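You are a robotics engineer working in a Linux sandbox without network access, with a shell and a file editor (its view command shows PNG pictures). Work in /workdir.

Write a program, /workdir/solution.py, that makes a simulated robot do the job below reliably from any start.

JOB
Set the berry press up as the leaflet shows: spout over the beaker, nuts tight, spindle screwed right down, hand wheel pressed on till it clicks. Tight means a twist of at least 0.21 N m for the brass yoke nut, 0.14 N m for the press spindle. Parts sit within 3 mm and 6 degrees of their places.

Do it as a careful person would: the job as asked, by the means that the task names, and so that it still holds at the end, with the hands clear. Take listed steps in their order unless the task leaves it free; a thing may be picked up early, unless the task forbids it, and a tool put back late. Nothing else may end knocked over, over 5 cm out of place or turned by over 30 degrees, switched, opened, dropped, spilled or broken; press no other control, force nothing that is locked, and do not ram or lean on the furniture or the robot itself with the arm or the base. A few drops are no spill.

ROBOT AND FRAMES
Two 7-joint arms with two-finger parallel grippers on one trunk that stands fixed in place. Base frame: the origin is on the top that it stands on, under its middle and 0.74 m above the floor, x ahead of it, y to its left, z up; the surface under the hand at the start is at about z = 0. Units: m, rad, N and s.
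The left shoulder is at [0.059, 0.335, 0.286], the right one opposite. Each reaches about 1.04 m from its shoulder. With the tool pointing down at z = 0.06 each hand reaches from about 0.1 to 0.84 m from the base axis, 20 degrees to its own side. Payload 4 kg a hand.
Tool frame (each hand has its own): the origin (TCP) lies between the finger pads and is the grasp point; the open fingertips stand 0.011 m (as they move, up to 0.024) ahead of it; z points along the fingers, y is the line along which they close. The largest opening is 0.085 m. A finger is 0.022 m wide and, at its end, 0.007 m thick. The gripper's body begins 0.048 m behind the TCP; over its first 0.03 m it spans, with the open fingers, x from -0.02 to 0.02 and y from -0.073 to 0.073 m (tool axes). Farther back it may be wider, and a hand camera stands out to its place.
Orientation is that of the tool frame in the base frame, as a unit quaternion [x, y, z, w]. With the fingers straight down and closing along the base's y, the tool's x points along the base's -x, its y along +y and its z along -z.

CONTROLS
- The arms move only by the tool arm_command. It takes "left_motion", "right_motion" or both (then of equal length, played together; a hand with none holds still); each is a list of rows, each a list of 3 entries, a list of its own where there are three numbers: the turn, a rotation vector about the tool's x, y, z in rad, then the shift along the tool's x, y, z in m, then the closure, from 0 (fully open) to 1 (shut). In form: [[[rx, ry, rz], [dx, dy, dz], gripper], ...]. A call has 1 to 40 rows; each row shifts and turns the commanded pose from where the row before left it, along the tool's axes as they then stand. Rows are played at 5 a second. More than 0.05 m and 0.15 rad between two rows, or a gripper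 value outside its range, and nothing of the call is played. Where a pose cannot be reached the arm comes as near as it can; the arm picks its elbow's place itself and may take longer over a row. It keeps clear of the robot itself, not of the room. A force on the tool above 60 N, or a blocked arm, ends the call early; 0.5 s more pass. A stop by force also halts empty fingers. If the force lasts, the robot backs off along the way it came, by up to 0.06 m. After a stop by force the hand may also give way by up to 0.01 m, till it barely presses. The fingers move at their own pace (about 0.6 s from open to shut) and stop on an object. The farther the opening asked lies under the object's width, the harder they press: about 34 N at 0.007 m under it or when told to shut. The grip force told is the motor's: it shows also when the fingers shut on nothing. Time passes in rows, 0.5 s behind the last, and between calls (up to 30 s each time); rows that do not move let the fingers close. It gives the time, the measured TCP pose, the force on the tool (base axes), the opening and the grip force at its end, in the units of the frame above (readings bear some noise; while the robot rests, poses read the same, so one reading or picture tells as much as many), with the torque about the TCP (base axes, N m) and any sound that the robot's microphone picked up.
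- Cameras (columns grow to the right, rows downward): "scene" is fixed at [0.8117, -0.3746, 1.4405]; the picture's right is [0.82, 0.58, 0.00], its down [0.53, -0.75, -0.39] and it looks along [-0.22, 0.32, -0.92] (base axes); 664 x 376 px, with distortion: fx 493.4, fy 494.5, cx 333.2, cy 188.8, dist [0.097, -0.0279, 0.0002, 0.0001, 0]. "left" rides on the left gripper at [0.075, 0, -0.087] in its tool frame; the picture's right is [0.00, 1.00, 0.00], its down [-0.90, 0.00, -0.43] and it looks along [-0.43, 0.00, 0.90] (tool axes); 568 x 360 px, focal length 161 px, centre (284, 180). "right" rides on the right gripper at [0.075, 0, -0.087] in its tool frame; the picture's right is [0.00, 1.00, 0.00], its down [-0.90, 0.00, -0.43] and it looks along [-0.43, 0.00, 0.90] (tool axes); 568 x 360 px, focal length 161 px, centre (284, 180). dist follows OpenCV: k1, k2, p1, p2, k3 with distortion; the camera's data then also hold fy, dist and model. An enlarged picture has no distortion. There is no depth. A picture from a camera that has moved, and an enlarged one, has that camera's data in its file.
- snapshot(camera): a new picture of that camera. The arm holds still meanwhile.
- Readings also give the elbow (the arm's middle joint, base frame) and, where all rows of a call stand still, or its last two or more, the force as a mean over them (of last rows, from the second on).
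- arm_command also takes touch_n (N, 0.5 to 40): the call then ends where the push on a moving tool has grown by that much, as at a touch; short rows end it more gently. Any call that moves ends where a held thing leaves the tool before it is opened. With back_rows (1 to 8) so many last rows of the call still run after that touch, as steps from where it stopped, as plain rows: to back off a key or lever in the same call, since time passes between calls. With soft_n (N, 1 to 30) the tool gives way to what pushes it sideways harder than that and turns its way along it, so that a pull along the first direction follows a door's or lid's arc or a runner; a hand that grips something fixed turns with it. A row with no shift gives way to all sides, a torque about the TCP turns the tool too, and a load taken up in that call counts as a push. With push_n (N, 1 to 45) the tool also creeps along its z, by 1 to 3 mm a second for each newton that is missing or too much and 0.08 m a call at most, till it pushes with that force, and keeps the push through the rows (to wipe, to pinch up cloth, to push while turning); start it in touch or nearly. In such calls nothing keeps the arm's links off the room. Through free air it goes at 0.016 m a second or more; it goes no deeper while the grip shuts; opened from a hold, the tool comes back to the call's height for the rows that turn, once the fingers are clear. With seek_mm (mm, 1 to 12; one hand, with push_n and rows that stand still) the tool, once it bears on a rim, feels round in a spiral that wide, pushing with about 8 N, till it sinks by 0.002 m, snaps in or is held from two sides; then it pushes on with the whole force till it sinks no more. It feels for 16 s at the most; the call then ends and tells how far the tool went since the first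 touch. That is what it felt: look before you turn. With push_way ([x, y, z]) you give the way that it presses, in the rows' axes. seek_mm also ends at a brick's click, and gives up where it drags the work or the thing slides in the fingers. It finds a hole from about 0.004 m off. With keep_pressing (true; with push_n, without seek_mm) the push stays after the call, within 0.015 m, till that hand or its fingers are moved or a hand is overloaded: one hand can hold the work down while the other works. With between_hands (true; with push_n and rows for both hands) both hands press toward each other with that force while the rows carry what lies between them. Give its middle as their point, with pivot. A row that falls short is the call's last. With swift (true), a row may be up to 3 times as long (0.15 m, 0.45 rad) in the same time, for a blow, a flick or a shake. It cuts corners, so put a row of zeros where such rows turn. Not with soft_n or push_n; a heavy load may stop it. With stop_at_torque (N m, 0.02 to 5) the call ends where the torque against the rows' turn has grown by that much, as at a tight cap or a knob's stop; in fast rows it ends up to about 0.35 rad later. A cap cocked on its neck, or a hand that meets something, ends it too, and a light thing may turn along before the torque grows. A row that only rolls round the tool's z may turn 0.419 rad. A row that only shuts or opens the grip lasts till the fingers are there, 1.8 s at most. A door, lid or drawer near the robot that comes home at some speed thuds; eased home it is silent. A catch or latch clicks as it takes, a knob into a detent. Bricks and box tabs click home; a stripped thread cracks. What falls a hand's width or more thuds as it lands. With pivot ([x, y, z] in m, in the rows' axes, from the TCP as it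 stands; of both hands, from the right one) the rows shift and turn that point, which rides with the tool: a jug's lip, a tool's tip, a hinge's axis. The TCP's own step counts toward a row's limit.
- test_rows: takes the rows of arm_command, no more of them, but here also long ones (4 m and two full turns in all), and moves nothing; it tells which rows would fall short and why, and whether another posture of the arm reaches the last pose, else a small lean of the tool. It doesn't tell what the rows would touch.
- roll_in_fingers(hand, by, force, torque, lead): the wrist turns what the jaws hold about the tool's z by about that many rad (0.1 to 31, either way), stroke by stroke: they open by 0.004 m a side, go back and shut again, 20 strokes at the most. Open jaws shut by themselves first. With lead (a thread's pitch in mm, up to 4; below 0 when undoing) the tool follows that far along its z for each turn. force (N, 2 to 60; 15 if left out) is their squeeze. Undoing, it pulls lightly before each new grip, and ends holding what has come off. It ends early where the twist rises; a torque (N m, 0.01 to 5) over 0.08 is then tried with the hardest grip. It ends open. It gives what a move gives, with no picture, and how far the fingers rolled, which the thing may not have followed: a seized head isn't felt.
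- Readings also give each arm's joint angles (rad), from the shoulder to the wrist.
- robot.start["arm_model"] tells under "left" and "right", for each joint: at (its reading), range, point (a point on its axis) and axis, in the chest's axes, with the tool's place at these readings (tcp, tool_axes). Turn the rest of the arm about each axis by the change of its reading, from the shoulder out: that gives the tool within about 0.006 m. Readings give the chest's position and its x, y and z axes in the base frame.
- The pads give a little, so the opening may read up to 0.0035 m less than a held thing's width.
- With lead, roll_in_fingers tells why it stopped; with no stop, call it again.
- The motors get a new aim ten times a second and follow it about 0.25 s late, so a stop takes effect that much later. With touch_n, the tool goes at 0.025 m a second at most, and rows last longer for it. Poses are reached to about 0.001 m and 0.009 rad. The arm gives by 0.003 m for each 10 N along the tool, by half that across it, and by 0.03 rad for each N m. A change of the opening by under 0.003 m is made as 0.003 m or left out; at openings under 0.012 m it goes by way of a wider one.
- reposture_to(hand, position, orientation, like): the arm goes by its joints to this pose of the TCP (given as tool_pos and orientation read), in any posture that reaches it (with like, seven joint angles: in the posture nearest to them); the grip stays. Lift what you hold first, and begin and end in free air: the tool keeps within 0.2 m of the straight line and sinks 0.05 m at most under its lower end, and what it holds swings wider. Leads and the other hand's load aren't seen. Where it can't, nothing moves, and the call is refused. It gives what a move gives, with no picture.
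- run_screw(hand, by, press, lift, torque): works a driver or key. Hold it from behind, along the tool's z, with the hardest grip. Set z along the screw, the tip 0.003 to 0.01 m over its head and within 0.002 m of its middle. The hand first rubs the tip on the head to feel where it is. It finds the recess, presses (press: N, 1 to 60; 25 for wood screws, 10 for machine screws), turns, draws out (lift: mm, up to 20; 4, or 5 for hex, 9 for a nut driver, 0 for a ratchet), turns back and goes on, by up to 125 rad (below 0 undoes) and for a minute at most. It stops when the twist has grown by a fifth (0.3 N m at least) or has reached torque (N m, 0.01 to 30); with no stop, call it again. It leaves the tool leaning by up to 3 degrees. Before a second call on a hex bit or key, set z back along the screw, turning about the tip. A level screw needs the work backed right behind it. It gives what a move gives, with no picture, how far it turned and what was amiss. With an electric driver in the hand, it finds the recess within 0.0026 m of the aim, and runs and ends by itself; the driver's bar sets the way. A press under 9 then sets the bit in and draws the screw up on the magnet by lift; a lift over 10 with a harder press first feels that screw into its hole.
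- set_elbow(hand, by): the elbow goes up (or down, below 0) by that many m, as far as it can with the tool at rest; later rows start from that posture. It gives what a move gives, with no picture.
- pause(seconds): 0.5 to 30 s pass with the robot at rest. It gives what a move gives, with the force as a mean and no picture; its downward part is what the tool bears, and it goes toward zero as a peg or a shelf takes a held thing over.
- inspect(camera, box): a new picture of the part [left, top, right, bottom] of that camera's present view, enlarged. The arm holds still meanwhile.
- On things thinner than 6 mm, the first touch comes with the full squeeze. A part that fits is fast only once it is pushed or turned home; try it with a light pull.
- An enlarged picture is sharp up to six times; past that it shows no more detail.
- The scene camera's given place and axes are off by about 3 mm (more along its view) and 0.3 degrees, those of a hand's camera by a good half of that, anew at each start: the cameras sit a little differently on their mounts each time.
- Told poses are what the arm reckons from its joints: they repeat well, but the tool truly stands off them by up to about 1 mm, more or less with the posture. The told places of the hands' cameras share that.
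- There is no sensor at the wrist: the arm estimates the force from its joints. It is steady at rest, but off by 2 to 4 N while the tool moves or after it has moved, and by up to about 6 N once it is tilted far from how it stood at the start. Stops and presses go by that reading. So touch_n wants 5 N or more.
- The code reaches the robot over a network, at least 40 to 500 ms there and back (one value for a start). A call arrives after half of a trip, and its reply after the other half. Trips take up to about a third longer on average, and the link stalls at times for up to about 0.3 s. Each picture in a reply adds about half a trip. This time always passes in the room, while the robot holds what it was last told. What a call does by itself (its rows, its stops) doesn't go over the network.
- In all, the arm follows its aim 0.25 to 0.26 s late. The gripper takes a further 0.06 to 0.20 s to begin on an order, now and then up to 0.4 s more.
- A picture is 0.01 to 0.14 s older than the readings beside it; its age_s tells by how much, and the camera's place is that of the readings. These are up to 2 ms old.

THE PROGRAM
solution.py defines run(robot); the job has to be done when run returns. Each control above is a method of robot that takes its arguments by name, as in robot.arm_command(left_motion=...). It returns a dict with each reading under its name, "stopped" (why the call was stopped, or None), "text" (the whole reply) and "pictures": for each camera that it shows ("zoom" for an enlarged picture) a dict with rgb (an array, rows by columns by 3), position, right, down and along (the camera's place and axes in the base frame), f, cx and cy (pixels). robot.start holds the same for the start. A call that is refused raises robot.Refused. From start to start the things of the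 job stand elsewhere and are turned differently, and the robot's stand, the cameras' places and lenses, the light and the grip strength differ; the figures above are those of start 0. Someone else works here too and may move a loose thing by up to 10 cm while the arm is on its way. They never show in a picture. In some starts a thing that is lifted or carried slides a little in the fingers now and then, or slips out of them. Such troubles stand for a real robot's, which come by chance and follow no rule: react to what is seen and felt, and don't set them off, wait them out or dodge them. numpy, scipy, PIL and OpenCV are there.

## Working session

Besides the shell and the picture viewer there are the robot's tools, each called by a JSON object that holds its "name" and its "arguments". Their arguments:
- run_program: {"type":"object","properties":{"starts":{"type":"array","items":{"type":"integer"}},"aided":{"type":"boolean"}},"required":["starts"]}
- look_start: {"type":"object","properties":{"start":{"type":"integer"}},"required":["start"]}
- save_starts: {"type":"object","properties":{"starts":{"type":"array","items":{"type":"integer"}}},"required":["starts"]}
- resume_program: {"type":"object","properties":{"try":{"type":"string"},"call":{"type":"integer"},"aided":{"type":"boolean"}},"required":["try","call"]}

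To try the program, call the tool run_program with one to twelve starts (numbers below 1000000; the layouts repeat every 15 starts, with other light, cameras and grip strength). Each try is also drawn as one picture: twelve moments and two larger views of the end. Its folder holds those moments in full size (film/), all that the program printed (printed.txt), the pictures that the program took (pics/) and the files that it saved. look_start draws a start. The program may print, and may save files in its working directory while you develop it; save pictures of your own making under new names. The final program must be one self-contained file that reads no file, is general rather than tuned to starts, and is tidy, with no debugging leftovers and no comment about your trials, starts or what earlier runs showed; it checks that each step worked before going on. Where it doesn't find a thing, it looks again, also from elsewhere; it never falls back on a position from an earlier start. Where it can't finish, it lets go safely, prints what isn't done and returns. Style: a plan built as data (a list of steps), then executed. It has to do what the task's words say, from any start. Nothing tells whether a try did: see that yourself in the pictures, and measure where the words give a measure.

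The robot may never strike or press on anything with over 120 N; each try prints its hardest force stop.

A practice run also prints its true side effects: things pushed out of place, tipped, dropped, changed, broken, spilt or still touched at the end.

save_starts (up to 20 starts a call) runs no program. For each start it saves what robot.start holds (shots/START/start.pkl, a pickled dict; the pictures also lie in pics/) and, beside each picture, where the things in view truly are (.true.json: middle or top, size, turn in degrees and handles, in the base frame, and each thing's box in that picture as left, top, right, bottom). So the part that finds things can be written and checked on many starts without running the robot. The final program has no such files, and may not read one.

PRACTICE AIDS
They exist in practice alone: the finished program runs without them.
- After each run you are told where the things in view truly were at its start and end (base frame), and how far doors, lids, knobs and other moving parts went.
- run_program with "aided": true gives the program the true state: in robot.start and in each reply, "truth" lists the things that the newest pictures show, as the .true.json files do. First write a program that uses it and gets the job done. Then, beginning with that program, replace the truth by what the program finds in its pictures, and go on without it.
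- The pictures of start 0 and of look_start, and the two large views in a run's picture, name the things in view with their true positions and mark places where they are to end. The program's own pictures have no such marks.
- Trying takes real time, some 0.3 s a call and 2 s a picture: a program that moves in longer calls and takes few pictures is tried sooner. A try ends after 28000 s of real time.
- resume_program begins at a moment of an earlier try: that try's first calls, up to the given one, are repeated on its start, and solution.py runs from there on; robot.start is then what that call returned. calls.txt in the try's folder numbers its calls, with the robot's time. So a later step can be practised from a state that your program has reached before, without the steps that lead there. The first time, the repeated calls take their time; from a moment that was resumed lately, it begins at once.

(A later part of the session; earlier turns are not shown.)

```bash
cd /workdir; ls; ls src dev runs; wc -l src/*
```

```text
dev
pics
runs
shots
solution.py
src
start0
dev:
e1.py
explore_base.py
fix4.pkl
fix4b.pkl
fix4l.pkl
geo.py
m1.py
m2.py
m3.py
m4.py
m5.py
m6.py
m7.py
m8.py
mont.py

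runs:
002_start3
003_start4
004_start4
005_start4
007_start4
008_start1
008_start10
008_start13
008_start14
008_start6
008_start7
008_start9

src:
a_geometry.py
b_vision.py
d_arm.py
  112 src/a_geometry.py
  166 src/b_vision.py
  198 src/d_arm.py
  476 total
```

```bash
cd /workdir; cat src/a_geometry.py src/b_vision.py src/d_arm.py
```

```text
"""Set up the berry press as its leaflet shows.

PLAN, at the end of the file, lists the steps; run() carries them out. The parts are found by
their colours in a survey of the table, measured by their edges from close by, measured again in
the fingers, set down by touch and looked at once more before the next step begins.

A pose is a 4 x 4 matrix in the base frame. A part's origin is the foot of its axis, with z up.
"""
import itertools
from dataclasses import dataclass, field

import cv2
import numpy as np
from scipy.ndimage import gaussian_filter1d
from scipy.spatial.transform import Rotation

UP = np.array([0.0, 0.0, 1.0])


class Trouble(Exception):
    """A step did not go as it should."""


# ---------------------------------------------------------------------------------------------
# Geometry
# ---------------------------------------------------------------------------------------------

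def rigid(six):
    """Pose(s) from a shift and a rotation vector."""
    six = np.asarray(six, float)
    flat = six.reshape(-1, 6)
    poses = np.tile(np.eye(4), (len(flat), 1, 1))
    poses[:, :3, :3] = Rotation.from_rotvec(flat[:, 3:]).as_matrix()
    poses[:, :3, 3] = flat[:, :3]
    return poses.reshape(six.shape[:-1] + (4, 4))


def at(x=0.0, y=0.0, z=0.0, yaw=0.0):
    return rigid([x, y, z, 0, 0, yaw])


def pitched(angle):
    return rigid([0, 0, 0, 0, angle, 0])


DOWN = np.diag([1.0, -1.0, -1.0, 1.0])
inverse = np.linalg.inv
norm = np.linalg.norm


def carry(pose, points):
    """Points given in the frame(s) of pose, in the outer frame."""
    return np.asarray(points, float) @ np.swapaxes(pose[..., :3, :3], -1, -2) + pose[..., None, :3, 3]


def raised(pose, height):
    return at(z=height) @ pose


def turn_of(pose):
    return Rotation.from_matrix(pose[..., :3, :3]).as_rotvec()


def yaw_of(pose):
    return float(np.arctan2(pose[1, 0], pose[0, 0]))


def lean_of(pose):
    """Angle between the pose's z and the upright."""
    return float(np.arccos(np.clip(pose[2, 2], -1, 1)))


def wrap(angle):
    return (angle + np.pi) % (2 * np.pi) - np.pi


def swing(start, end):
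    """Rotation vector of the shortest turn from one unit vector to another."""
    axis = np.cross(start, end)
    sine = norm(axis)
    return axis * (np.arctan2(sine, np.dot(start, end)) / sine if sine > 1e-9 else 0.0)


def span(half, step):
    count = int(round(half / step))
    return np.arange(-count, count + 1) * step


def grid(*axes):
    return np.stack(np.meshgrid(*axes, indexing="ij"), -1).reshape(-1, len(axes)).astype(float)


def pillar(x, y, radius, top):
    """Signed distance to an upright cylinder that stands on the table."""
    def distance(p):
        return outside(np.hypot(p[..., 0] - x, p[..., 1] - y) - radius, p[..., 2] - top)
    return distance


def slab(x0, x1, y0, y1, top):
    """Signed distance to a box that stands on the table."""
    def distance(p):
        return outside(np.maximum(x0 - p[..., 0], p[..., 0] - x1),
                       np.maximum(y0 - p[..., 1], p[..., 1] - y1), p[..., 2] - top)
    return distance


def outside(*gaps):
    gaps = np.array(gaps)
    return norm(np.maximum(gaps, 0), axis=0) + np.minimum(gaps.max(0), 0)


# ---------------------------------------------------------------------------------------------
# Pictures, and fitting a part's edges to them
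# ---------------------------------------------------------------------------------------------

def ring(radius, z, x=0.0, y=0.0, count=48, arc=(0, 360)):
    """Edge points (place and direction) on a level circle."""
    a = np.radians(arc[0] + (arc[1] - arc[0]) * (np.arange(count) + 0.5) / count)
    return np.c_[x + radius * np.cos(a), y + radius * np.sin(a), z + 0 * a, -np.sin(a), np.cos(a), 0 * a]


def stroke(start, end, count=12):
    """Edge points on a straight line."""
    way = np.subtract(end, start)
    return np.c_[np.linspace(start, end, count), np.tile(way / norm(way), (count, 1))]


def flanks(eye, radius, z0, z1, count=10):
    """Edge points on the outline of a cylinder about z, as it looks from eye."""
    off = np.arccos(min(1.0, radius / np.hypot(eye[0], eye[1])))
    sides = np.arctan2(eye[1], eye[0]) + np.array([-off, off])
    return np.vstack([stroke([radius * np.cos(a), radius * np.sin(a), z0],
                             [radius * np.cos(a), radius * np.sin(a), z1], count) for a in sides])


class View:
    """A picture, with the pose of its camera (x right, y down, z ahead)."""

    def __init__(self, picture, camera=None, tool=None, opening=0.0):
        self.rgb = np.asarray(picture["rgb"])
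        self.focal = np.array([picture["f"], picture.get("fy", picture["f"])])
        self.centre = np.array([picture["cx"], picture["cy"]]) - 0.5
        self.bend = picture.get("dist", (0.0, 0.0))[:2]
        self.size = np.array(self.rgb.shape[1::-1])
        if camera is None:
            camera = np.eye(4)
            camera[:3] = np.column_stack([picture[k] for k in ("right", "down", "along", "position")])
        self.camera, self.tool, self.opening = camera, tool, opening
        self.tones = np.sqrt(self.rgb.astype(np.float32))

    def pixels(self, points):
        """Pixels of points given in the camera's frame."""
        plane = points[..., :2] / np.maximum(points[..., 2:], 1e-3)
        if self.bend[0]:
            r2 = np.minimum((plane ** 2).sum(-1, keepdims=True), 1.5)
            plane = plane * (1 + self.bend[0] * r2 + self.bend[1] * r2 ** 2)
        return self.centre + self.focal * plane

    def shows(self, points):
        """Which points (camera's frame) are in the picture and not behind the camera's own hand."""
        spots = self.pixels(points)
        seen = ((spots > 2) & (spots < self.size - 3)).all(-1)
        if self.tool is not None:
            mount = inverse(self.tool) @ self.camera
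            eye, rays = mount[:3, 3], points @ mount[:3, :3].T + 1e-9
            for low, high in hand_boxes(self.opening):
                first, last = (low - eye) / rays, (high - eye) / rays
                enter, leave = np.minimum(first, last).max(-1), np.maximum(first, last).min(-1)
                seen &= (enter > leave) | (enter > 1) | (leave < 0)
        return seen

    def sample(self, image, spots):
        """Values of an image at rows and columns of pixels; nothing beyond its border."""
        spots = np.clip(spots, -9, 9999).astype(np.float32)
        return cv2.remap(image, spots[..., 0], spots[..., 1], cv2.INTER_LINEAR)

    def outline(self, relative, edges):
        """Pixels and unit directions of edge points, for pose(s) relative to the camera."""
        spots = self.pixels(carry(relative, edges[:, :3]))
        ways = self.pixels(carry(relative, edges[:, :3] + 1e-3 * edges[:, 3:])) - spots
        return spots, ways / (norm(ways, axis=-1, keepdims=True) + 1e-9)

    def agreement(self, relative, edges, blur):
        """For each of many poses, how well the picture's edges run along the model's (-1 to 1)."""
        depth = carry(relative[len(relative) // 2], edges[:, :3])[:, 2].mean()
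        sigma = max(0.8, blur * self.focal[0] / depth)
        smooth = cv2.GaussianBlur(self.tones, (0, 0), 1.0)
        gx, gy = (cv2.Sobel(smooth, cv2.CV_32F, *order, scale=1 / 8) for order in ((1, 0), (0, 1)))
        power = (gx ** 2 + gy ** 2).sum(2) + 0.12 ** 2
        grain = np.dstack([(gy ** 2 - gx ** 2).sum(2), -2 * (gx * gy).sum(2)]) / power[..., None]
        grain = cv2.GaussianBlur(grain, (0, 0), sigma)
        scores = []
        for chunk in np.array_split(relative, len(relative) // 2000 + 1):
            spots, ways = self.outline(chunk, edges)
            found = self.sample(grain, spots)
            scores.append((found[..., 0] * (ways[..., 0] ** 2 - ways[..., 1] ** 2)
                           + found[..., 1] * 2 * ways[..., 0] * ways[..., 1]).mean(1))
        return np.concatenate(scores)

    def find_edges(self, relative, edges, reach):
        """The picture's edge near each model point: pixel, normal, metres a pixel, found or not."""
        spots, ways = self.outline(relative, edges)
        normals = ways[:, ::-1] * [1, -1]
        scale = carry(relative, edges[:, :3])[:, 2] / self.focal[0]
        wide = np.maximum(reach / scale, 1.5)
        steps = span(wide.max() + 3, 0.5)
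        lines = spots[:, None] + steps[:, None] * normals[:, None]
        profile = sum(self.sample(self.tones, lines + side * ways[:, None]) for side in (-1.5, 0, 1.5))
        slope = norm(gaussian_filter1d(profile, 1.6, axis=1, order=1), axis=2)
        before, here, after = slope[:, :-2], slope[:, 1:-1], slope[:, 2:]
        away = steps[1:-1] / wide[:, None]
        peak = (here >= before) & (here > after) & (here > 0.12) & (abs(away) < 1)
        best = (peak * np.sqrt(here) * (1 - 0.6 * away ** 2)).argmax(1)
        pick = np.arange(len(spots)), best
        fine = 0.25 * (before[pick] - after[pick]) / (before[pick] - 2 * here[pick] + after[pick] - 1e-9)
        shift = steps[1:-1][best] + np.clip(fine, -0.5, 0.5)
        return spots + shift[:, None] * normals, normals, scale, peak[pick]


def visible_edges(view, relative, model):
    edges = model(inverse(relative)[:3, 3])
    return edges[view.shows(carry(relative, edges[:, :3]))]


def fit_edges(views, model, relatives, leeway, trials=None, reach=0.0012):
    """Fit the edges of a model to some views.

    relatives(x) gives the model's pose in each view's camera for the unknowns x, which are expected
    to lie within leeway of zero. The fit begins at the best of the trials. Returns x and the share
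    of the model's visible edges that the pictures bear out.
    """
    leeway = np.asarray(leeway, float)
    x = np.zeros(len(leeway))
    if trials is not None:
        scores = np.zeros(len(trials))
        for view, first, many in zip(views, relatives(x), relatives(trials)):
            edges = visible_edges(view, first, model)
            if len(edges):
                scores += view.agreement(many, edges[::len(edges) // 120 + 1], reach / 2)
        x = trials[scores.argmax()].copy()
    free = np.flatnonzero(leeway)
    nudges = np.vstack([np.zeros(len(x)), 1e-5 * np.eye(len(x))[free]])
    support = 0.0
    for width in reach * np.array([1.3, 1.0, 0.7, 0.5, 0.4]):
        sets = [visible_edges(view, relative, model) for view, relative in zip(views, relatives(x))]
        if min(len(edges) for edges in sets) < 10:
            return x, 0.0
        found = [view.find_edges(relative, edges, width)
                 for view, relative, edges in zip(views, relatives(x), sets)]
        for _ in range(4):
            rows, weights, good = [], [], []
            for view, many, edges, (spots, normals, scale, real) in zip(
                    views, relatives(x + nudges), sets, found):
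                gaps = ((view.pixels(carry(many, edges[:, :3])) - spots) * normals).sum(-1) * scale
                slack = np.maximum(width / 3, 0.5 * scale)
                rows.append(gaps.T)
                weights.append(real / (1 + (gaps[0] / slack) ** 2) * 12 / len(edges) / 1.5e-4 ** 2)
                good.append(real & (abs(gaps[0]) < np.maximum(3e-4, 0.8 * scale)))
            rows, weights = np.vstack(rows), np.concatenate(weights)
            slopes = (rows[:, 1:] - rows[:, :1]) / 1e-5
            stiff = leeway[free] ** -2
            x[free] -= np.linalg.solve(slopes.T * weights @ slopes + np.diag(stiff),
                                       slopes.T * weights @ rows[:, 0] + stiff * x[free])
            support = float(np.concatenate(good).mean())
    return x, support


def fit_pose(views, model, guess, leeway, trials=None, axes=None, reach=0.0012):
    """The pose near guess that the views bear out best; the unknowns are shifts and turns in axes."""
    axes = guess if axes is None else axes
    rest = inverse(axes) @ guess
    leads = [inverse(view.camera) @ axes for view in views]
    x, support = fit_edges(views, model, lambda x: [lead @ rigid(x) @ rest for lead in leads],
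                           leeway, trials, reach)
    return axes @ rigid(x) @ rest, support


# ---------------------------------------------------------------------------------------------
# One arm: its reach, its outline, its moves and its camera
# ---------------------------------------------------------------------------------------------

UPPER_ARM, FOREARM, HAND_LENGTH = 0.4208, 0.3143, 0.3095
FULL_OPENING = 0.0851
LENS = rigid([0.075, 0, -0.087, 0, -0.4445, 0]) @ at(yaw=np.pi / 2)
TOUCH = 6.0


def fingertip(opening):
    """How far the fingertips stand ahead of the TCP."""
    return np.sqrt(0.0571 ** 2 - (opening / 2 - 0.0054) ** 2) - 0.0324


def hand_boxes(opening):
    """Corners of boxes (tool frame) round what the hand hides from its own camera."""
    tip, half = fingertip(opening), opening / 2
    boxes = [(np.array([-0.04, -0.04, -0.15]), np.array([0.03, 0.04, -0.055]))]
    for wide, y0, y1, z0, z1 in ((0.012, half - 0.001, half + 0.013, tip - 0.04, tip + 0.001),
                                 (0.020, half - 0.006, half + 0.032, tip - 0.06, tip - 0.037),
                                 (0.020, 0.0, 0.07, -0.09, tip - 0.055)):
        boxes.append((np.array([-wide, y0, z0]), np.array([wide, y1, z1])))
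        boxes.append((np.array([-wide, -y1, z0]), np.array([wide, -y0, z1])))
    return boxes


def hand_balls(opening):
    """Balls (tool frame: x, y, z, radius) that fill the hand and its camera."""
    tip, half = fingertip(opening), opening / 2
    finger = [(x, half + radius, tip - back, radius) for x in (-0.0075, 0, 0.0075)
              for back, radius in ((0.0035, 0.0035), (0.011, 0.004), (0.02, 0.005), (0.03, 0.006))]
    finger += [(0, half + 0.011, tip - 0.044, 0.016), (0, half + 0.018, tip - 0.056, 0.016),
               (0, 0.034 + 0.55 * half, -0.06, 0.017), (0, 0.052 + 0.1 * half, -0.085, 0.015)]
    body = [(0, 0, -z, 0.039) for z in np.arange(0.085, 0.33, 0.03)]
    body += [(0.083, 0, -0.095, 0.024), (0.055, 0, -0.11, 0.016), (-0.04, 0, -0.088, 0.02)]
    body += [(0.06, y, -0.14, 0.025) for y in (-0.028, 0, 0.028)]
    finger = np.array(finger)
    return np.vstack([finger, finger * [1, -1, 1, 1], body])


def tool_pose(stance):
    """Pose(s) from stances: x, y, z, the lean about the base's x and y, and the heading of the tool's x."""
    stance = np.asarray(stance, float)
    return rigid(stance * [1, 1, 1, 1, 1, 0]) @ rigid(stance * [0, 0, 0, 0, 0, 1]) @ DOWN


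def between(stances, step=0.02, turn=0.1, eased=False):
    """Stances along the straight legs from each stance to the next, the first one left out."""
    legs = []
    for start, end in zip(stances, stances[1:]):
        way = end - start
        count = max(norm(way[:3]) / step, (norm(way[3:5]) + abs(way[5])) / turn, 1)
        pace = np.ones(int(np.ceil(count)))
        if eased:
            pace = np.r_[0.4, pace, 0.4]
        legs.append(start + np.cumsum(pace)[:, None] / pace.sum() * way)
    return np.vstack(legs)


class Arm:
    def __init__(self, robot, readings, name):
        self.robot, self.readings, self.name = robot, readings, name
        self.side = 1 if name == "left" else -1
        self.shoulder = np.array([0.059, 0.33 * self.side, 0.286])
        self.lens = LENS
        self.calibrated = False
        self.closure = 0.0
        self.load = None

    # What it reads

    def reading(self, name):
        return np.asarray(self.readings[f"{self.name}_{name}"], float)

    @property
    def pose(self):
        pose = np.eye(4)
        pose[:3, :3] = Rotation.from_quat(self.reading("orientation")).as_matrix()
        pose[:3, 3] = self.reading("tool_pos")
        return pose

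    @property
    def opening(self):
        return float(self.reading("opening"))

    # What it can reach

    def bearing(self, poses):
        way = poses[..., :3, 3] - HAND_LENGTH * poses[..., :3, 2] - self.shoulder
        return np.arctan2(way[..., 1], way[..., 0])

    def stance(self, pose, twist=0.0):
        """The stance of a pose, with the heading that leaves the wrist's twist nearest to twist."""
        lean = swing(-UP, pose[:3, 2])
        heading = yaw_of(rigid([0, 0, 0, *-lean]) @ pose)
        middle = self.bearing(pose) + twist
        return np.array([*pose[:3, 3], *lean[:2], middle + wrap(heading - middle)])

    def present(self):
        return self.stance(self.pose, -self.side * self.reading("joint angles")[6])

    def ease(self, stances):
        """How far the arm is from its limits at each stance, in about metres; below 0 is out of reach."""
        poses = tool_pose(stances)
        way = poses[..., :3, 3] - HAND_LENGTH * poses[..., :3, 2] - self.shoulder
        length = norm(way, axis=-1, keepdims=True)
        along = way / length
        over = UP - along[..., 2:] * along
        ahead = np.minimum((UPPER_ARM ** 2 - FOREARM ** 2 + length ** 2) / (2 * length), UPPER_ARM)
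        elbow = ahead * along + np.sqrt(UPPER_ARM ** 2 - ahead ** 2) * over / norm(over, axis=-1, keepdims=True)
        forearm = (way - elbow) / norm(way - elbow, axis=-1, keepdims=True)
        bend = np.arccos(np.clip((forearm * poses[..., :3, 2]).sum(-1), -1, 1))
        twist = np.asarray(stances)[..., 5] - self.bearing(poses)
        return np.min([0.727 - length[..., 0], length[..., 0] - 0.265, norm(way[..., :2], axis=-1) - 0.13,
                       0.2 * (1.98 - bend), 0.1 * (2.6 - abs(twist))], axis=0)

    def rows(self, stances):
        poses = np.concatenate([[self.pose], tool_pose(stances)])
        steps = inverse(poses[:-1]) @ poses[1:]
        return [[turn.tolist(), step[:3, 3].tolist(), self.closure] for turn, step in zip(turn_of(steps), steps)]

    def can_follow(self, stances):
        """Whether the robot's own check lets the arm go through these stances."""
        path = between([self.present(), *stances], step=0.25, turn=0.8)[:40]
        try:
            return "every row is in reach" in self.robot.test_rows(**{f"{self.name}_motion": self.rows(path)})
        except self.robot.Refused:
            return False

    # How it moves

    def call(self, control, **arguments):
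        reply = getattr(self.robot, control)(**arguments)
        self.readings.update(reply)
        return reply

    def play(self, rows, **options):
        for first in range(0, len(rows), 40):
            reply = self.call("arm_command", **{f"{self.name}_motion": rows[first:first + 40]}, **options)
            if reply["stopped"]:
                break
        return reply

    def still(self, count=1):
        return [[[0, 0, 0], [0, 0, 0], self.closure]] * count

    def follow(self, stances, step=0.04):
        """Go through the stances in free air."""
        path = between([self.present(), *stances], step, 0.14, eased=True)
        for piece in np.array_split(path, (len(path) + 38) // 39):
            reply = self.play(self.rows(piece) + self.still())
            if reply["stopped"]:
                raise Trouble(f"the {self.name} arm was stopped on its way: {reply['stopped']}")
        error = inverse(self.pose) @ tool_pose(path[-1])
        if norm(error[:3, 3]) > 0.006 or norm(turn_of(error)) > 0.04:
            raise Trouble(f"the {self.name} arm fell short")

    def glide(self, pose, step=0.02):
        """Go straight to a pose near by."""
        now = self.present()
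        self.follow([self.stance(pose, now[5] - self.bearing(self.pose))], step)

    def settle(self, pose):
        """Go straight to a pose near by, and mend what is left over."""
        self.glide(pose)
        for _ in range(3):
            error = inverse(self.pose) @ pose
            if norm(error[:3, 3]) < 0.0003 and norm(turn_of(error)) < 0.004:
                break
            self.play([[turn_of(error).tolist(), error[:3, 3].tolist(), self.closure]] + self.still())

    def sink(self, depth, force=TOUCH, step=0.001):
        """Go straight down by depth at most; tells whether something was touched on the way."""
        count = int(np.ceil(depth / step))
        row = [[0, 0, 0], (self.pose[:3, :3].T @ UP * -depth / count).tolist(), self.closure]
        return bool(self.play([row] * count, touch_n=force)["stopped"])

    def set_fingers(self, opening):
        self.closure = float(np.clip(1 - opening / FULL_OPENING, 0, 1))
        self.play(self.still(2))

    # What it sees

    def look(self, points=None, box=None):
        """An enlarged picture that holds the points (base frame), or of a box of pixels."""
        if box is None:
            seen = carry(inverse(self.pose @ self.lens), points)
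            spots = np.array([284, 180]) + 161.1 * seen[:, :2] / np.maximum(seen[:, 2:], 0.01)
            low, high = spots.min(0), spots.max(0)
            half = max((high - low)[0] / 568, (high - low)[1] / 360, 1 / 6) * np.array([284, 180])
            half = np.minimum(half, [284, 180])
            middle = np.clip((low + high) / 2, half, [568, 360] - half)
            box = [*(middle - half), *(middle + half)]
        reply = self.call("inspect", camera=self.name, box=[int(round(v)) for v in box])
        return View(reply["pictures"]["zoom"], self.pose @ self.lens, self.pose, self.opening)
```

```bash
cd /workdir; cat dev/explore_base.py; cat dev/e1.py | head -60; ls shots/0 shots/0/pics; cat shots/0/pics/000_scene.true.json | head -50; cat dev/mont.py
```

```text
import numpy as np, time, pickle
from scipy.spatial.transform import Rotation as Rot
np.set_printoptions(precision=4, suppress=True, linewidth=200)
def down(yaw):
    """tool down, tool x along heading yaw"""
    c,s=np.cos(yaw),np.sin(yaw)
    return np.array([[c,s,0],[s,-c,0],[0,0,-1.]])
def rv(v): return Rot.from_rotvec(v).as_matrix()
CAMP=np.array([0.075,0,-0.087]); CAMA=np.array([-0.43,0,0.903])
class B:
    def __init__(s,robot):
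        s.r=robot; s.st=dict(robot.start); s.g={'left':0.,'right':0.}
    def up(s,r):
        s.st.update(r); return r
    def pose(s,h):
        return np.array(s.st[h+'_tool_pos'],float), Rot.from_quat(s.st[h+'_orientation']).as_matrix()
    def rows(s,h,way,g=None,step=0.04,turn=0.14):
        p,R=s.pose(h); out=[]
        if g is not None: s.g[h]=g
        for q,Q in way:
            q=np.array(q,float)
            w=Rot.from_matrix(R.T@Q).as_rotvec()
            n=max(1,int(np.ceil(max(np.linalg.norm(q-p)/step,np.linalg.norm(w)/turn))))
            d=(q-p)/n
            for i in range(n):
                out.append([list(w/n),list(R.T@d),s.g[h]])
                R=R@rv(w/n)
            p=q
        return out
    def go(s,h,way,g=None,step=0.04,turn=0.14,**k):
        rows=s.rows(h,way,g,step,turn)
        for i in range(0,len(rows),40):
            r=s.up(s.r.arm_command(**{h+'_motion':rows[i:i+40]},**k))
            if r['stopped']: print('STOP',r['stopped']); break
        return r
    def grip(s,h,g,n=1):
        s.g[h]=g
        return s.up(s.r.arm_command(**{h+'_motion':[[[0,0,0],[0,0,0],g]]*n}))
    def cam(s,h):
        p,R=s.pose(h)
        a=CAMA/np.linalg.norm(CAMA)
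        return p+R@CAMP, R@np.array([0,1,0.]), R@np.array([-a[2],0,a[0]]), R@a
    def zoom(s,h,pt,half):
        c,r,d,a=s.cam(h); v=np.array(pt)-c
        u=284+161.1*(v@r)/(v@a); w=180+161.1*(v@d)/(v@a); k=161.1*half/(v@a)
        box=[int(max(0,u-k)),int(max(0,w-k)),int(min(568,u+k)),int(min(360,w+k))]
        return s.r.inspect(camera=h,box=box)
def truth(st):
    T={}
    for t in st['truth']:
        n=t['name'].split()[-1]
        if n=='nut' and n in T: 
            if np.allclose(T[n]['centre'],t['centre']): continue
            n='nut2'
        T[n]=t
    return T
def run(robot):
    b=B(robot)
    T=truth(robot.start)
    pic=robot.start['pictures']['scene']
    def sz(pt,half):
        v=np.array(pt)-pic['position']; d=v@pic['along']; x,y=v@pic['right']/d,v@pic['down']/d
        r2=x*x+y*y; k=1+pic['dist'][0]*r2+pic['dist'][1]*r2*r2
        u=pic['cx']+pic['f']*x*k; w=pic['cy']+pic['f']*y*k; k=pic['f']*half/d
        return robot.inspect(camera='scene',box=[int(max(0,u-k)),int(max(0,w-k)),int(min(664,u+k)),int(min(376,w+k))])['pictures']['zoom']
    log=[]
    if pic['position'][2]<0.7:
        P=np.array([0.55,-0.25,0.2]); az=np.arctan2(*(pic['position']-P)[1::-1])
        b.go('right',[([0.45,-0.25,0.3],down(2.0)),(P,down(1.0))])
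        for g,yaw in ((0,az+np.pi/2),(0,az),(1,az),(0.6,az)):
            b.go('right',[(P,down(yaw))],g=g); b.grip('right',g)
            log.append((sz(P+[0,0,0.12],0.17),b.pose('right'),az))
        pickle.dump(log,open('log.pkl','wb'))
    else:
        c=np.array(T['spindle']['centre']); h='left' if c[1]>0 else 'right'
        D=down(np.pi*(1 if h=='left' else 0.9))
        p,R=b.pose(h)
        t=np.array([min(c[0]+0.06,0.66),c[1],0.3])
        b.go(h,[([p[0],p[1],0.33],D),(t,D)]); b.grip(h,0)
        b.zoom(h,c,0.07)
        sz(c,0.07)
shots/0:
pics
start.pkl

shots/0/pics:
000_left.json
000_left.png
000_left.true.json
000_right.json
000_right.png
000_right.true.json
000_scene.json
000_scene.png
000_scene.true.json
{"time_s": 0.0, "things": [{"name": "berry press frame", "centre": [0.516, -0.018, 0.116], "size": [0.19, 0.18, 0.231], "yaw": -1.0, "tilt": 0, "foot_top_z": [0.0, 0.231], "box": [292, 179, 362, 263]}, {"name": "juice beaker", "centre": [0.255, -0.109, 0.028], "size": [0.05, 0.05, 0.055], "yaw": -170.0, "tilt": 0, "foot_top_z": [0.0, 0.055], "box": [222, 202, 231, 218]}, {"name": "juice pan", "centre": [0.214, 0.044, 0.016], "size": [0.112, 0.139, 0.031], "yaw": -167.0, "tilt": 0, "foot_top_z": [0.0, 0.031], "box": [247, 145, 270, 185]}, {"name": "currant basket", "centre": [0.486, -0.195, 0.038], "size": [0.083, 0.083, 0.075], "yaw": 44.0, "tilt": 0, "foot_top_z": [0.0, 0.075], "box": [258, 255, 290, 289]}, {"name": "press plate", "centre": [0.645, -0.179, 0.014], "size": [0.072, 0.072, 0.028], "yaw": -62.0, "tilt": 0, "foot_top_z": [0.0, 0.028], "box": [311, 289, 336, 315]}, {"name": "pressure block", "centre": [0.535, 0.131, 0.015], "size": [0.038, 0.038, 0.03], "yaw": -34.0, "tilt": 0, "foot_top_z": [0.0, 0.03], "box": [346, 190, 359, 205]}, {"name":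 "press yoke", "centre": [0.2, 0.251, 0.011], "size": [0.192, 0.03, 0.022], "yaw": 5.0, "tilt": 0, "foot_top_z": [0.0, 0.022], "box": [262, 101, 313, 136]}, {"name": "brass yoke nut", "centre": [0.361, -0.004, 0.009], "size": [0.029, 0.029, 0.017], "yaw": -129.0, "tilt": 0, "foot_top_z": [0.0, 0.017], "box": [277, 197, 286, 206]}, {"name": "brass yoke nut", "centre": [0.437, 0.119, 0.009], "size": [0.029, 0.029, 0.017], "yaw": -179.0, "tilt": 0, "foot_top_z": [0.0, 0.017], "box": [320, 180, 329, 190]}, {"name": "press spindle", "centre": [0.72, 0.145, 0.011], "size": [0.028, 0.028, 0.096], "yaw": -117.0, "tilt": 84, "foot_top_z": [-0.012, 0.033], "box": [396, 214, 417, 243]}, {"name": "black hand wheel", "centre": [0.929, 0.08, 0.014], "size": [0.092, 0.092, 0.027], "yaw": -128.0, "tilt": 0, "foot_top_z": [0.0, 0.027], "box": [438, 269, 472, 303]}, {"name": "press leaflet", "centre": [0.548, 0.319, 0.133], "size": [0.42, 0.193, 0.265], "yaw": 0.0, "tilt": 0, "foot_top_z": [0.0, 0.265], "box": [318, 66, 476, 215]}, {"name": "spindle holder", "centre": [0.744, 0.039, 0.02], "size": [0.08, 0.08, 0.04], "yaw": 1.0, "tilt": 0, "foot_top_z": [0.0, 0.04], "box": [374, 242, 411, 280]}]}import cv2,numpy as np,glob,sys
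# usage: mont.py out cols scale files...
out,cols,sc=sys.argv[1],int(sys.argv[2]),float(sys.argv[3])
fs=sys.argv[4:]
ims=[cv2.imread(f) for f in fs]
H=max(i.shape[0] for i in ims);W=max(i.shape[1] for i in ims)
L=[]
for f,i in zip(fs,ims):
    c=np.zeros((H,W,3),np.uint8);c[:i.shape[0],:i.shape[1]]=i
    c=cv2.resize(c,None,fx=sc,fy=sc,interpolation=cv2.INTER_CUBIC if sc>1 else cv2.INTER_AREA)
    cv2.putText(c,f.split('/')[-1][:-4],(3,14),0,0.45,(255,0,255),1)
    L.append(c)
while len(L)%cols: L.append(np.zeros_like(L[0]))
cv2.imwrite(out,np.vstack([np.hstack(L[k:k+cols]) for k in range(0,len(L),cols)]))
```

View /workdir/start0/pics/000_scene.png

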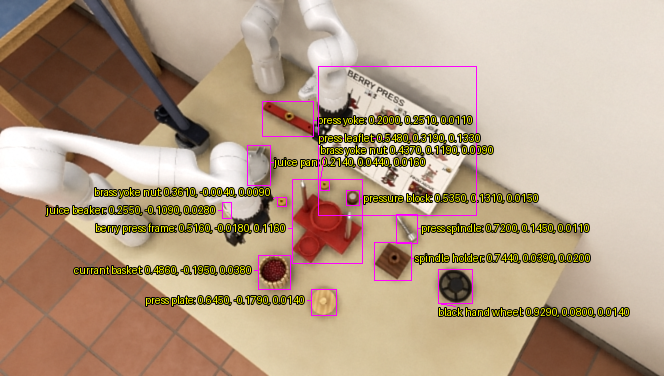

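```bash
cd /workdir; cat > dev/lay.py <<'E'
import json,glob,numpy as np,sys
def truth(n):
    T={}
    for f in sorted(glob.glob(f'/workdir/shots/{n}/pics/*.true.json'))+sorted(glob.glob(f'/workdir/shots/{(n+15)%30}/pics/*.true.json')):
        for t in json.load(open(f))['things']:
            k=t['name'].split()[-1]
            if k=='nut' and k in T and not np.allclose(T[k]['centre'],t['centre'],atol=.003): k='nut2'
            T.setdefault(k,t)
    return T
if __name__=='__main__':
  for n in range(15):
    T=truth(n)
    print(n,' '.join(f"{k[:4]}({T[k]['centre'][0]:.2f},{T[k]['centre'][1]:.2f}"+(f",{T[k]['yaw']:.0f}" if k in('frame','pan','yoke','spindle','leaflet') else '')+')' for k in ('frame','beaker','pan','basket','plate','block','yoke','nut','nut2','spindle','wheel','holder','leaflet') if k in T))
E
python3 dev/lay.py
```

```text
0 fram(0.52,-0.02,-1) beak(0.26,-0.11) pan(0.21,0.04,-167) bask(0.49,-0.20) plat(0.65,-0.18) bloc(0.54,0.13) yoke(0.20,0.25,5) nut(0.36,-0.00) nut2(0.44,0.12) spin(0.72,0.14,-117) whee(0.93,0.08) hold(0.74,0.04) leaf(0.55,0.32,0)
1 fram(0.49,0.03,-177) beak(0.57,-0.13) pan(0.18,-0.14,-36) bask(0.52,-0.23) plat(0.68,-0.27) bloc(0.74,-0.15) yoke(0.16,0.12,-8) nut(0.37,-0.12) nut2(0.33,0.04) spin(0.73,0.09,176) whee(0.92,0.10) hold(0.73,0.04) leaf(0.51,0.31,0)
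2 fram(0.46,0.05,-174) beak(0.71,0.08) pan(0.86,-0.07,-172) bask(0.38,0.22) plat(0.07,0.11) bloc(0.17,0.03) yoke(0.58,-0.12,2) nut(0.63,0.11) nut2(0.67,0.01) spin(0.26,-0.01,150) whee(0.16,-0.19) hold(0.32,-0.10) leaf(0.50,-0.30,-179)
3 fram(0.59,0.01,180) beak(0.82,0.04) pan(0.94,-0.01,-11) bask(0.37,0.06) plat(0.50,0.18) bloc(0.28,0.12) yoke(0.60,-0.16,-160) nut(0.72,0.09) nut2(0.76,-0.14) spin(0.39,-0.16,94) whee(0.27,-0.19) hold(0.42,-0.10) leaf(0.59,-0.32,179)
4 fram(0.43,-0.06,-101) beak(0.20,-0.00) pan(0.35,0.28,-102) bask(0.19,-0.20) plat(0.21,-0.35) bloc(0.39,-0.37) yoke(0.60,0.26,117) nut(0.29,0.04) nut2(0.44,0.12) spin(0.49,-0.26,-44) whee(0.53,-0.40) hold(0.45,-0.23) leaf(0.67,-0.09,-88)
5 fram(0.49,-0.04,-3) beak(0.39,-0.20) pan(0.22,0.04,175) bask(0.72,-0.10) plat(0.75,-0.22) bloc(0.56,0.12) yoke(0.28,0.15,-3) nut(0.34,0.00) nut2(0.41,0.12) spin(0.72,-0.01,-95) whee(0.80,0.12) hold(0.68,0.10) leaf(0.44,0.31,2)
6 fram(0.50,0.01,-171) beak(0.46,-0.22) pan(0.21,-0.12,-96) bask(0.72,-0.02) plat(0.61,-0.16) bloc(0.84,-0.11) yoke(0.23,0.20,-70) nut(0.34,0.02) nut2(0.34,-0.06) spin(0.74,0.17,-75) whee(0.88,0.07) hold(0.68,0.10) leaf(0.52,0.32,0)
7 fram(0.52,-0.11,95) beak(0.29,-0.11) pan(0.14,-0.04,166) bask(0.48,0.10) plat(0.75,-0.20) bloc(0.82,-0.10) yoke(0.31,0.15,0) nut(0.36,0.10) nut2(0.26,0.02) spin(0.72,0.06,169) whee(0.91,0.06) hold(0.71,0.03) leaf(0.54,0.30,3)
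8 fram(0.51,-0.05,-3) beak(0.67,0.17) pan(0.88,0.05,-10) bask(0.33,0.16) plat(0.31,0.03) bloc(0.15,-0.02) yoke(0.75,-0.13,180) nut(0.65,0.09) nut2(0.73,-0.07) spin(0.32,-0.04,-57) whee(0.17,-0.14) hold(0.32,-0.10) leaf(0.48,-0.30,174)
9 fram(0.34,-0.08,-92) beak(0.18,0.01) pan(0.27,0.28,-21) bask(0.15,-0.11) plat(0.32,-0.25) bloc(0.47,-0.34) yoke(0.46,0.26,-100) nut(0.32,0.14) nut2(0.38,0.10) spin(0.50,-0.18,75) whee(0.61,-0.37) hold(0.45,-0.23) leaf(0.66,-0.07,-89)
10 fram(0.51,-0.03,4) beak(0.35,-0.14) pan(0.22,-0.02,86) bask(0.62,-0.20) plat(0.77,-0.17) bloc(0.53,0.13) yoke(0.22,0.11,2) nut(0.48,-0.16) nut2(0.37,-0.06) spin(0.67,0.06,-47) whee(0.93,0.04) hold(0.71,0.11) leaf(0.46,0.30,1)
11 fram(0.59,0.12,-90) beak(0.78,0.21) pan(0.85,0.01,-73) bask(0.33,0.09) plat(0.16,0.17) bloc(0.15,-0.00) yoke(0.67,-0.13,-3) nut(0.73,0.09) nut2(0.65,-0.04) spin(0.46,0.01,-6) whee(0.19,-0.10) hold(0.37,-0.10) leaf(0.51,-0.32,180)
12 fram(0.35,-0.14,-39) beak(0.17,-0.27) pan(0.10,0.13,-50) bask(0.50,-0.32) plat(0.62,-0.48) bloc(0.35,-0.38) yoke(0.35,0.26,77) nut(0.18,-0.16) nut2(0.45,-0.02) spin(0.63,-0.18,169) whee(0.71,-0.35) hold(0.55,-0.20) leaf(0.61,0.04,-46)
13 fram(0.49,0.06,98) beak(0.43,-0.21) pan(0.18,-0.10,172) bask(0.71,0.00) plat(0.67,-0.21) bloc(0.84,0.13) yoke(0.18,0.24,-96) nut(0.35,-0.01) nut2(0.35,0.10) spin(0.73,0.10,-50) whee(0.85,-0.01) hold(0.68,0.10) leaf(0.49,0.32,0)
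14 fram(0.49,0.01,180) beak(0.63,0.08) pan(0.87,-0.01,-80) bask(0.30,0.10) plat(0.13,0.09) bloc(0.15,-0.01) yoke(0.64,-0.15,-8) nut(0.65,-0.06) nut2(0.44,-0.13) spin(0.29,-0.10,29) whee(0.18,-0.19) hold(0.32,-0.10) leaf(0.48,-0.31,177)
```

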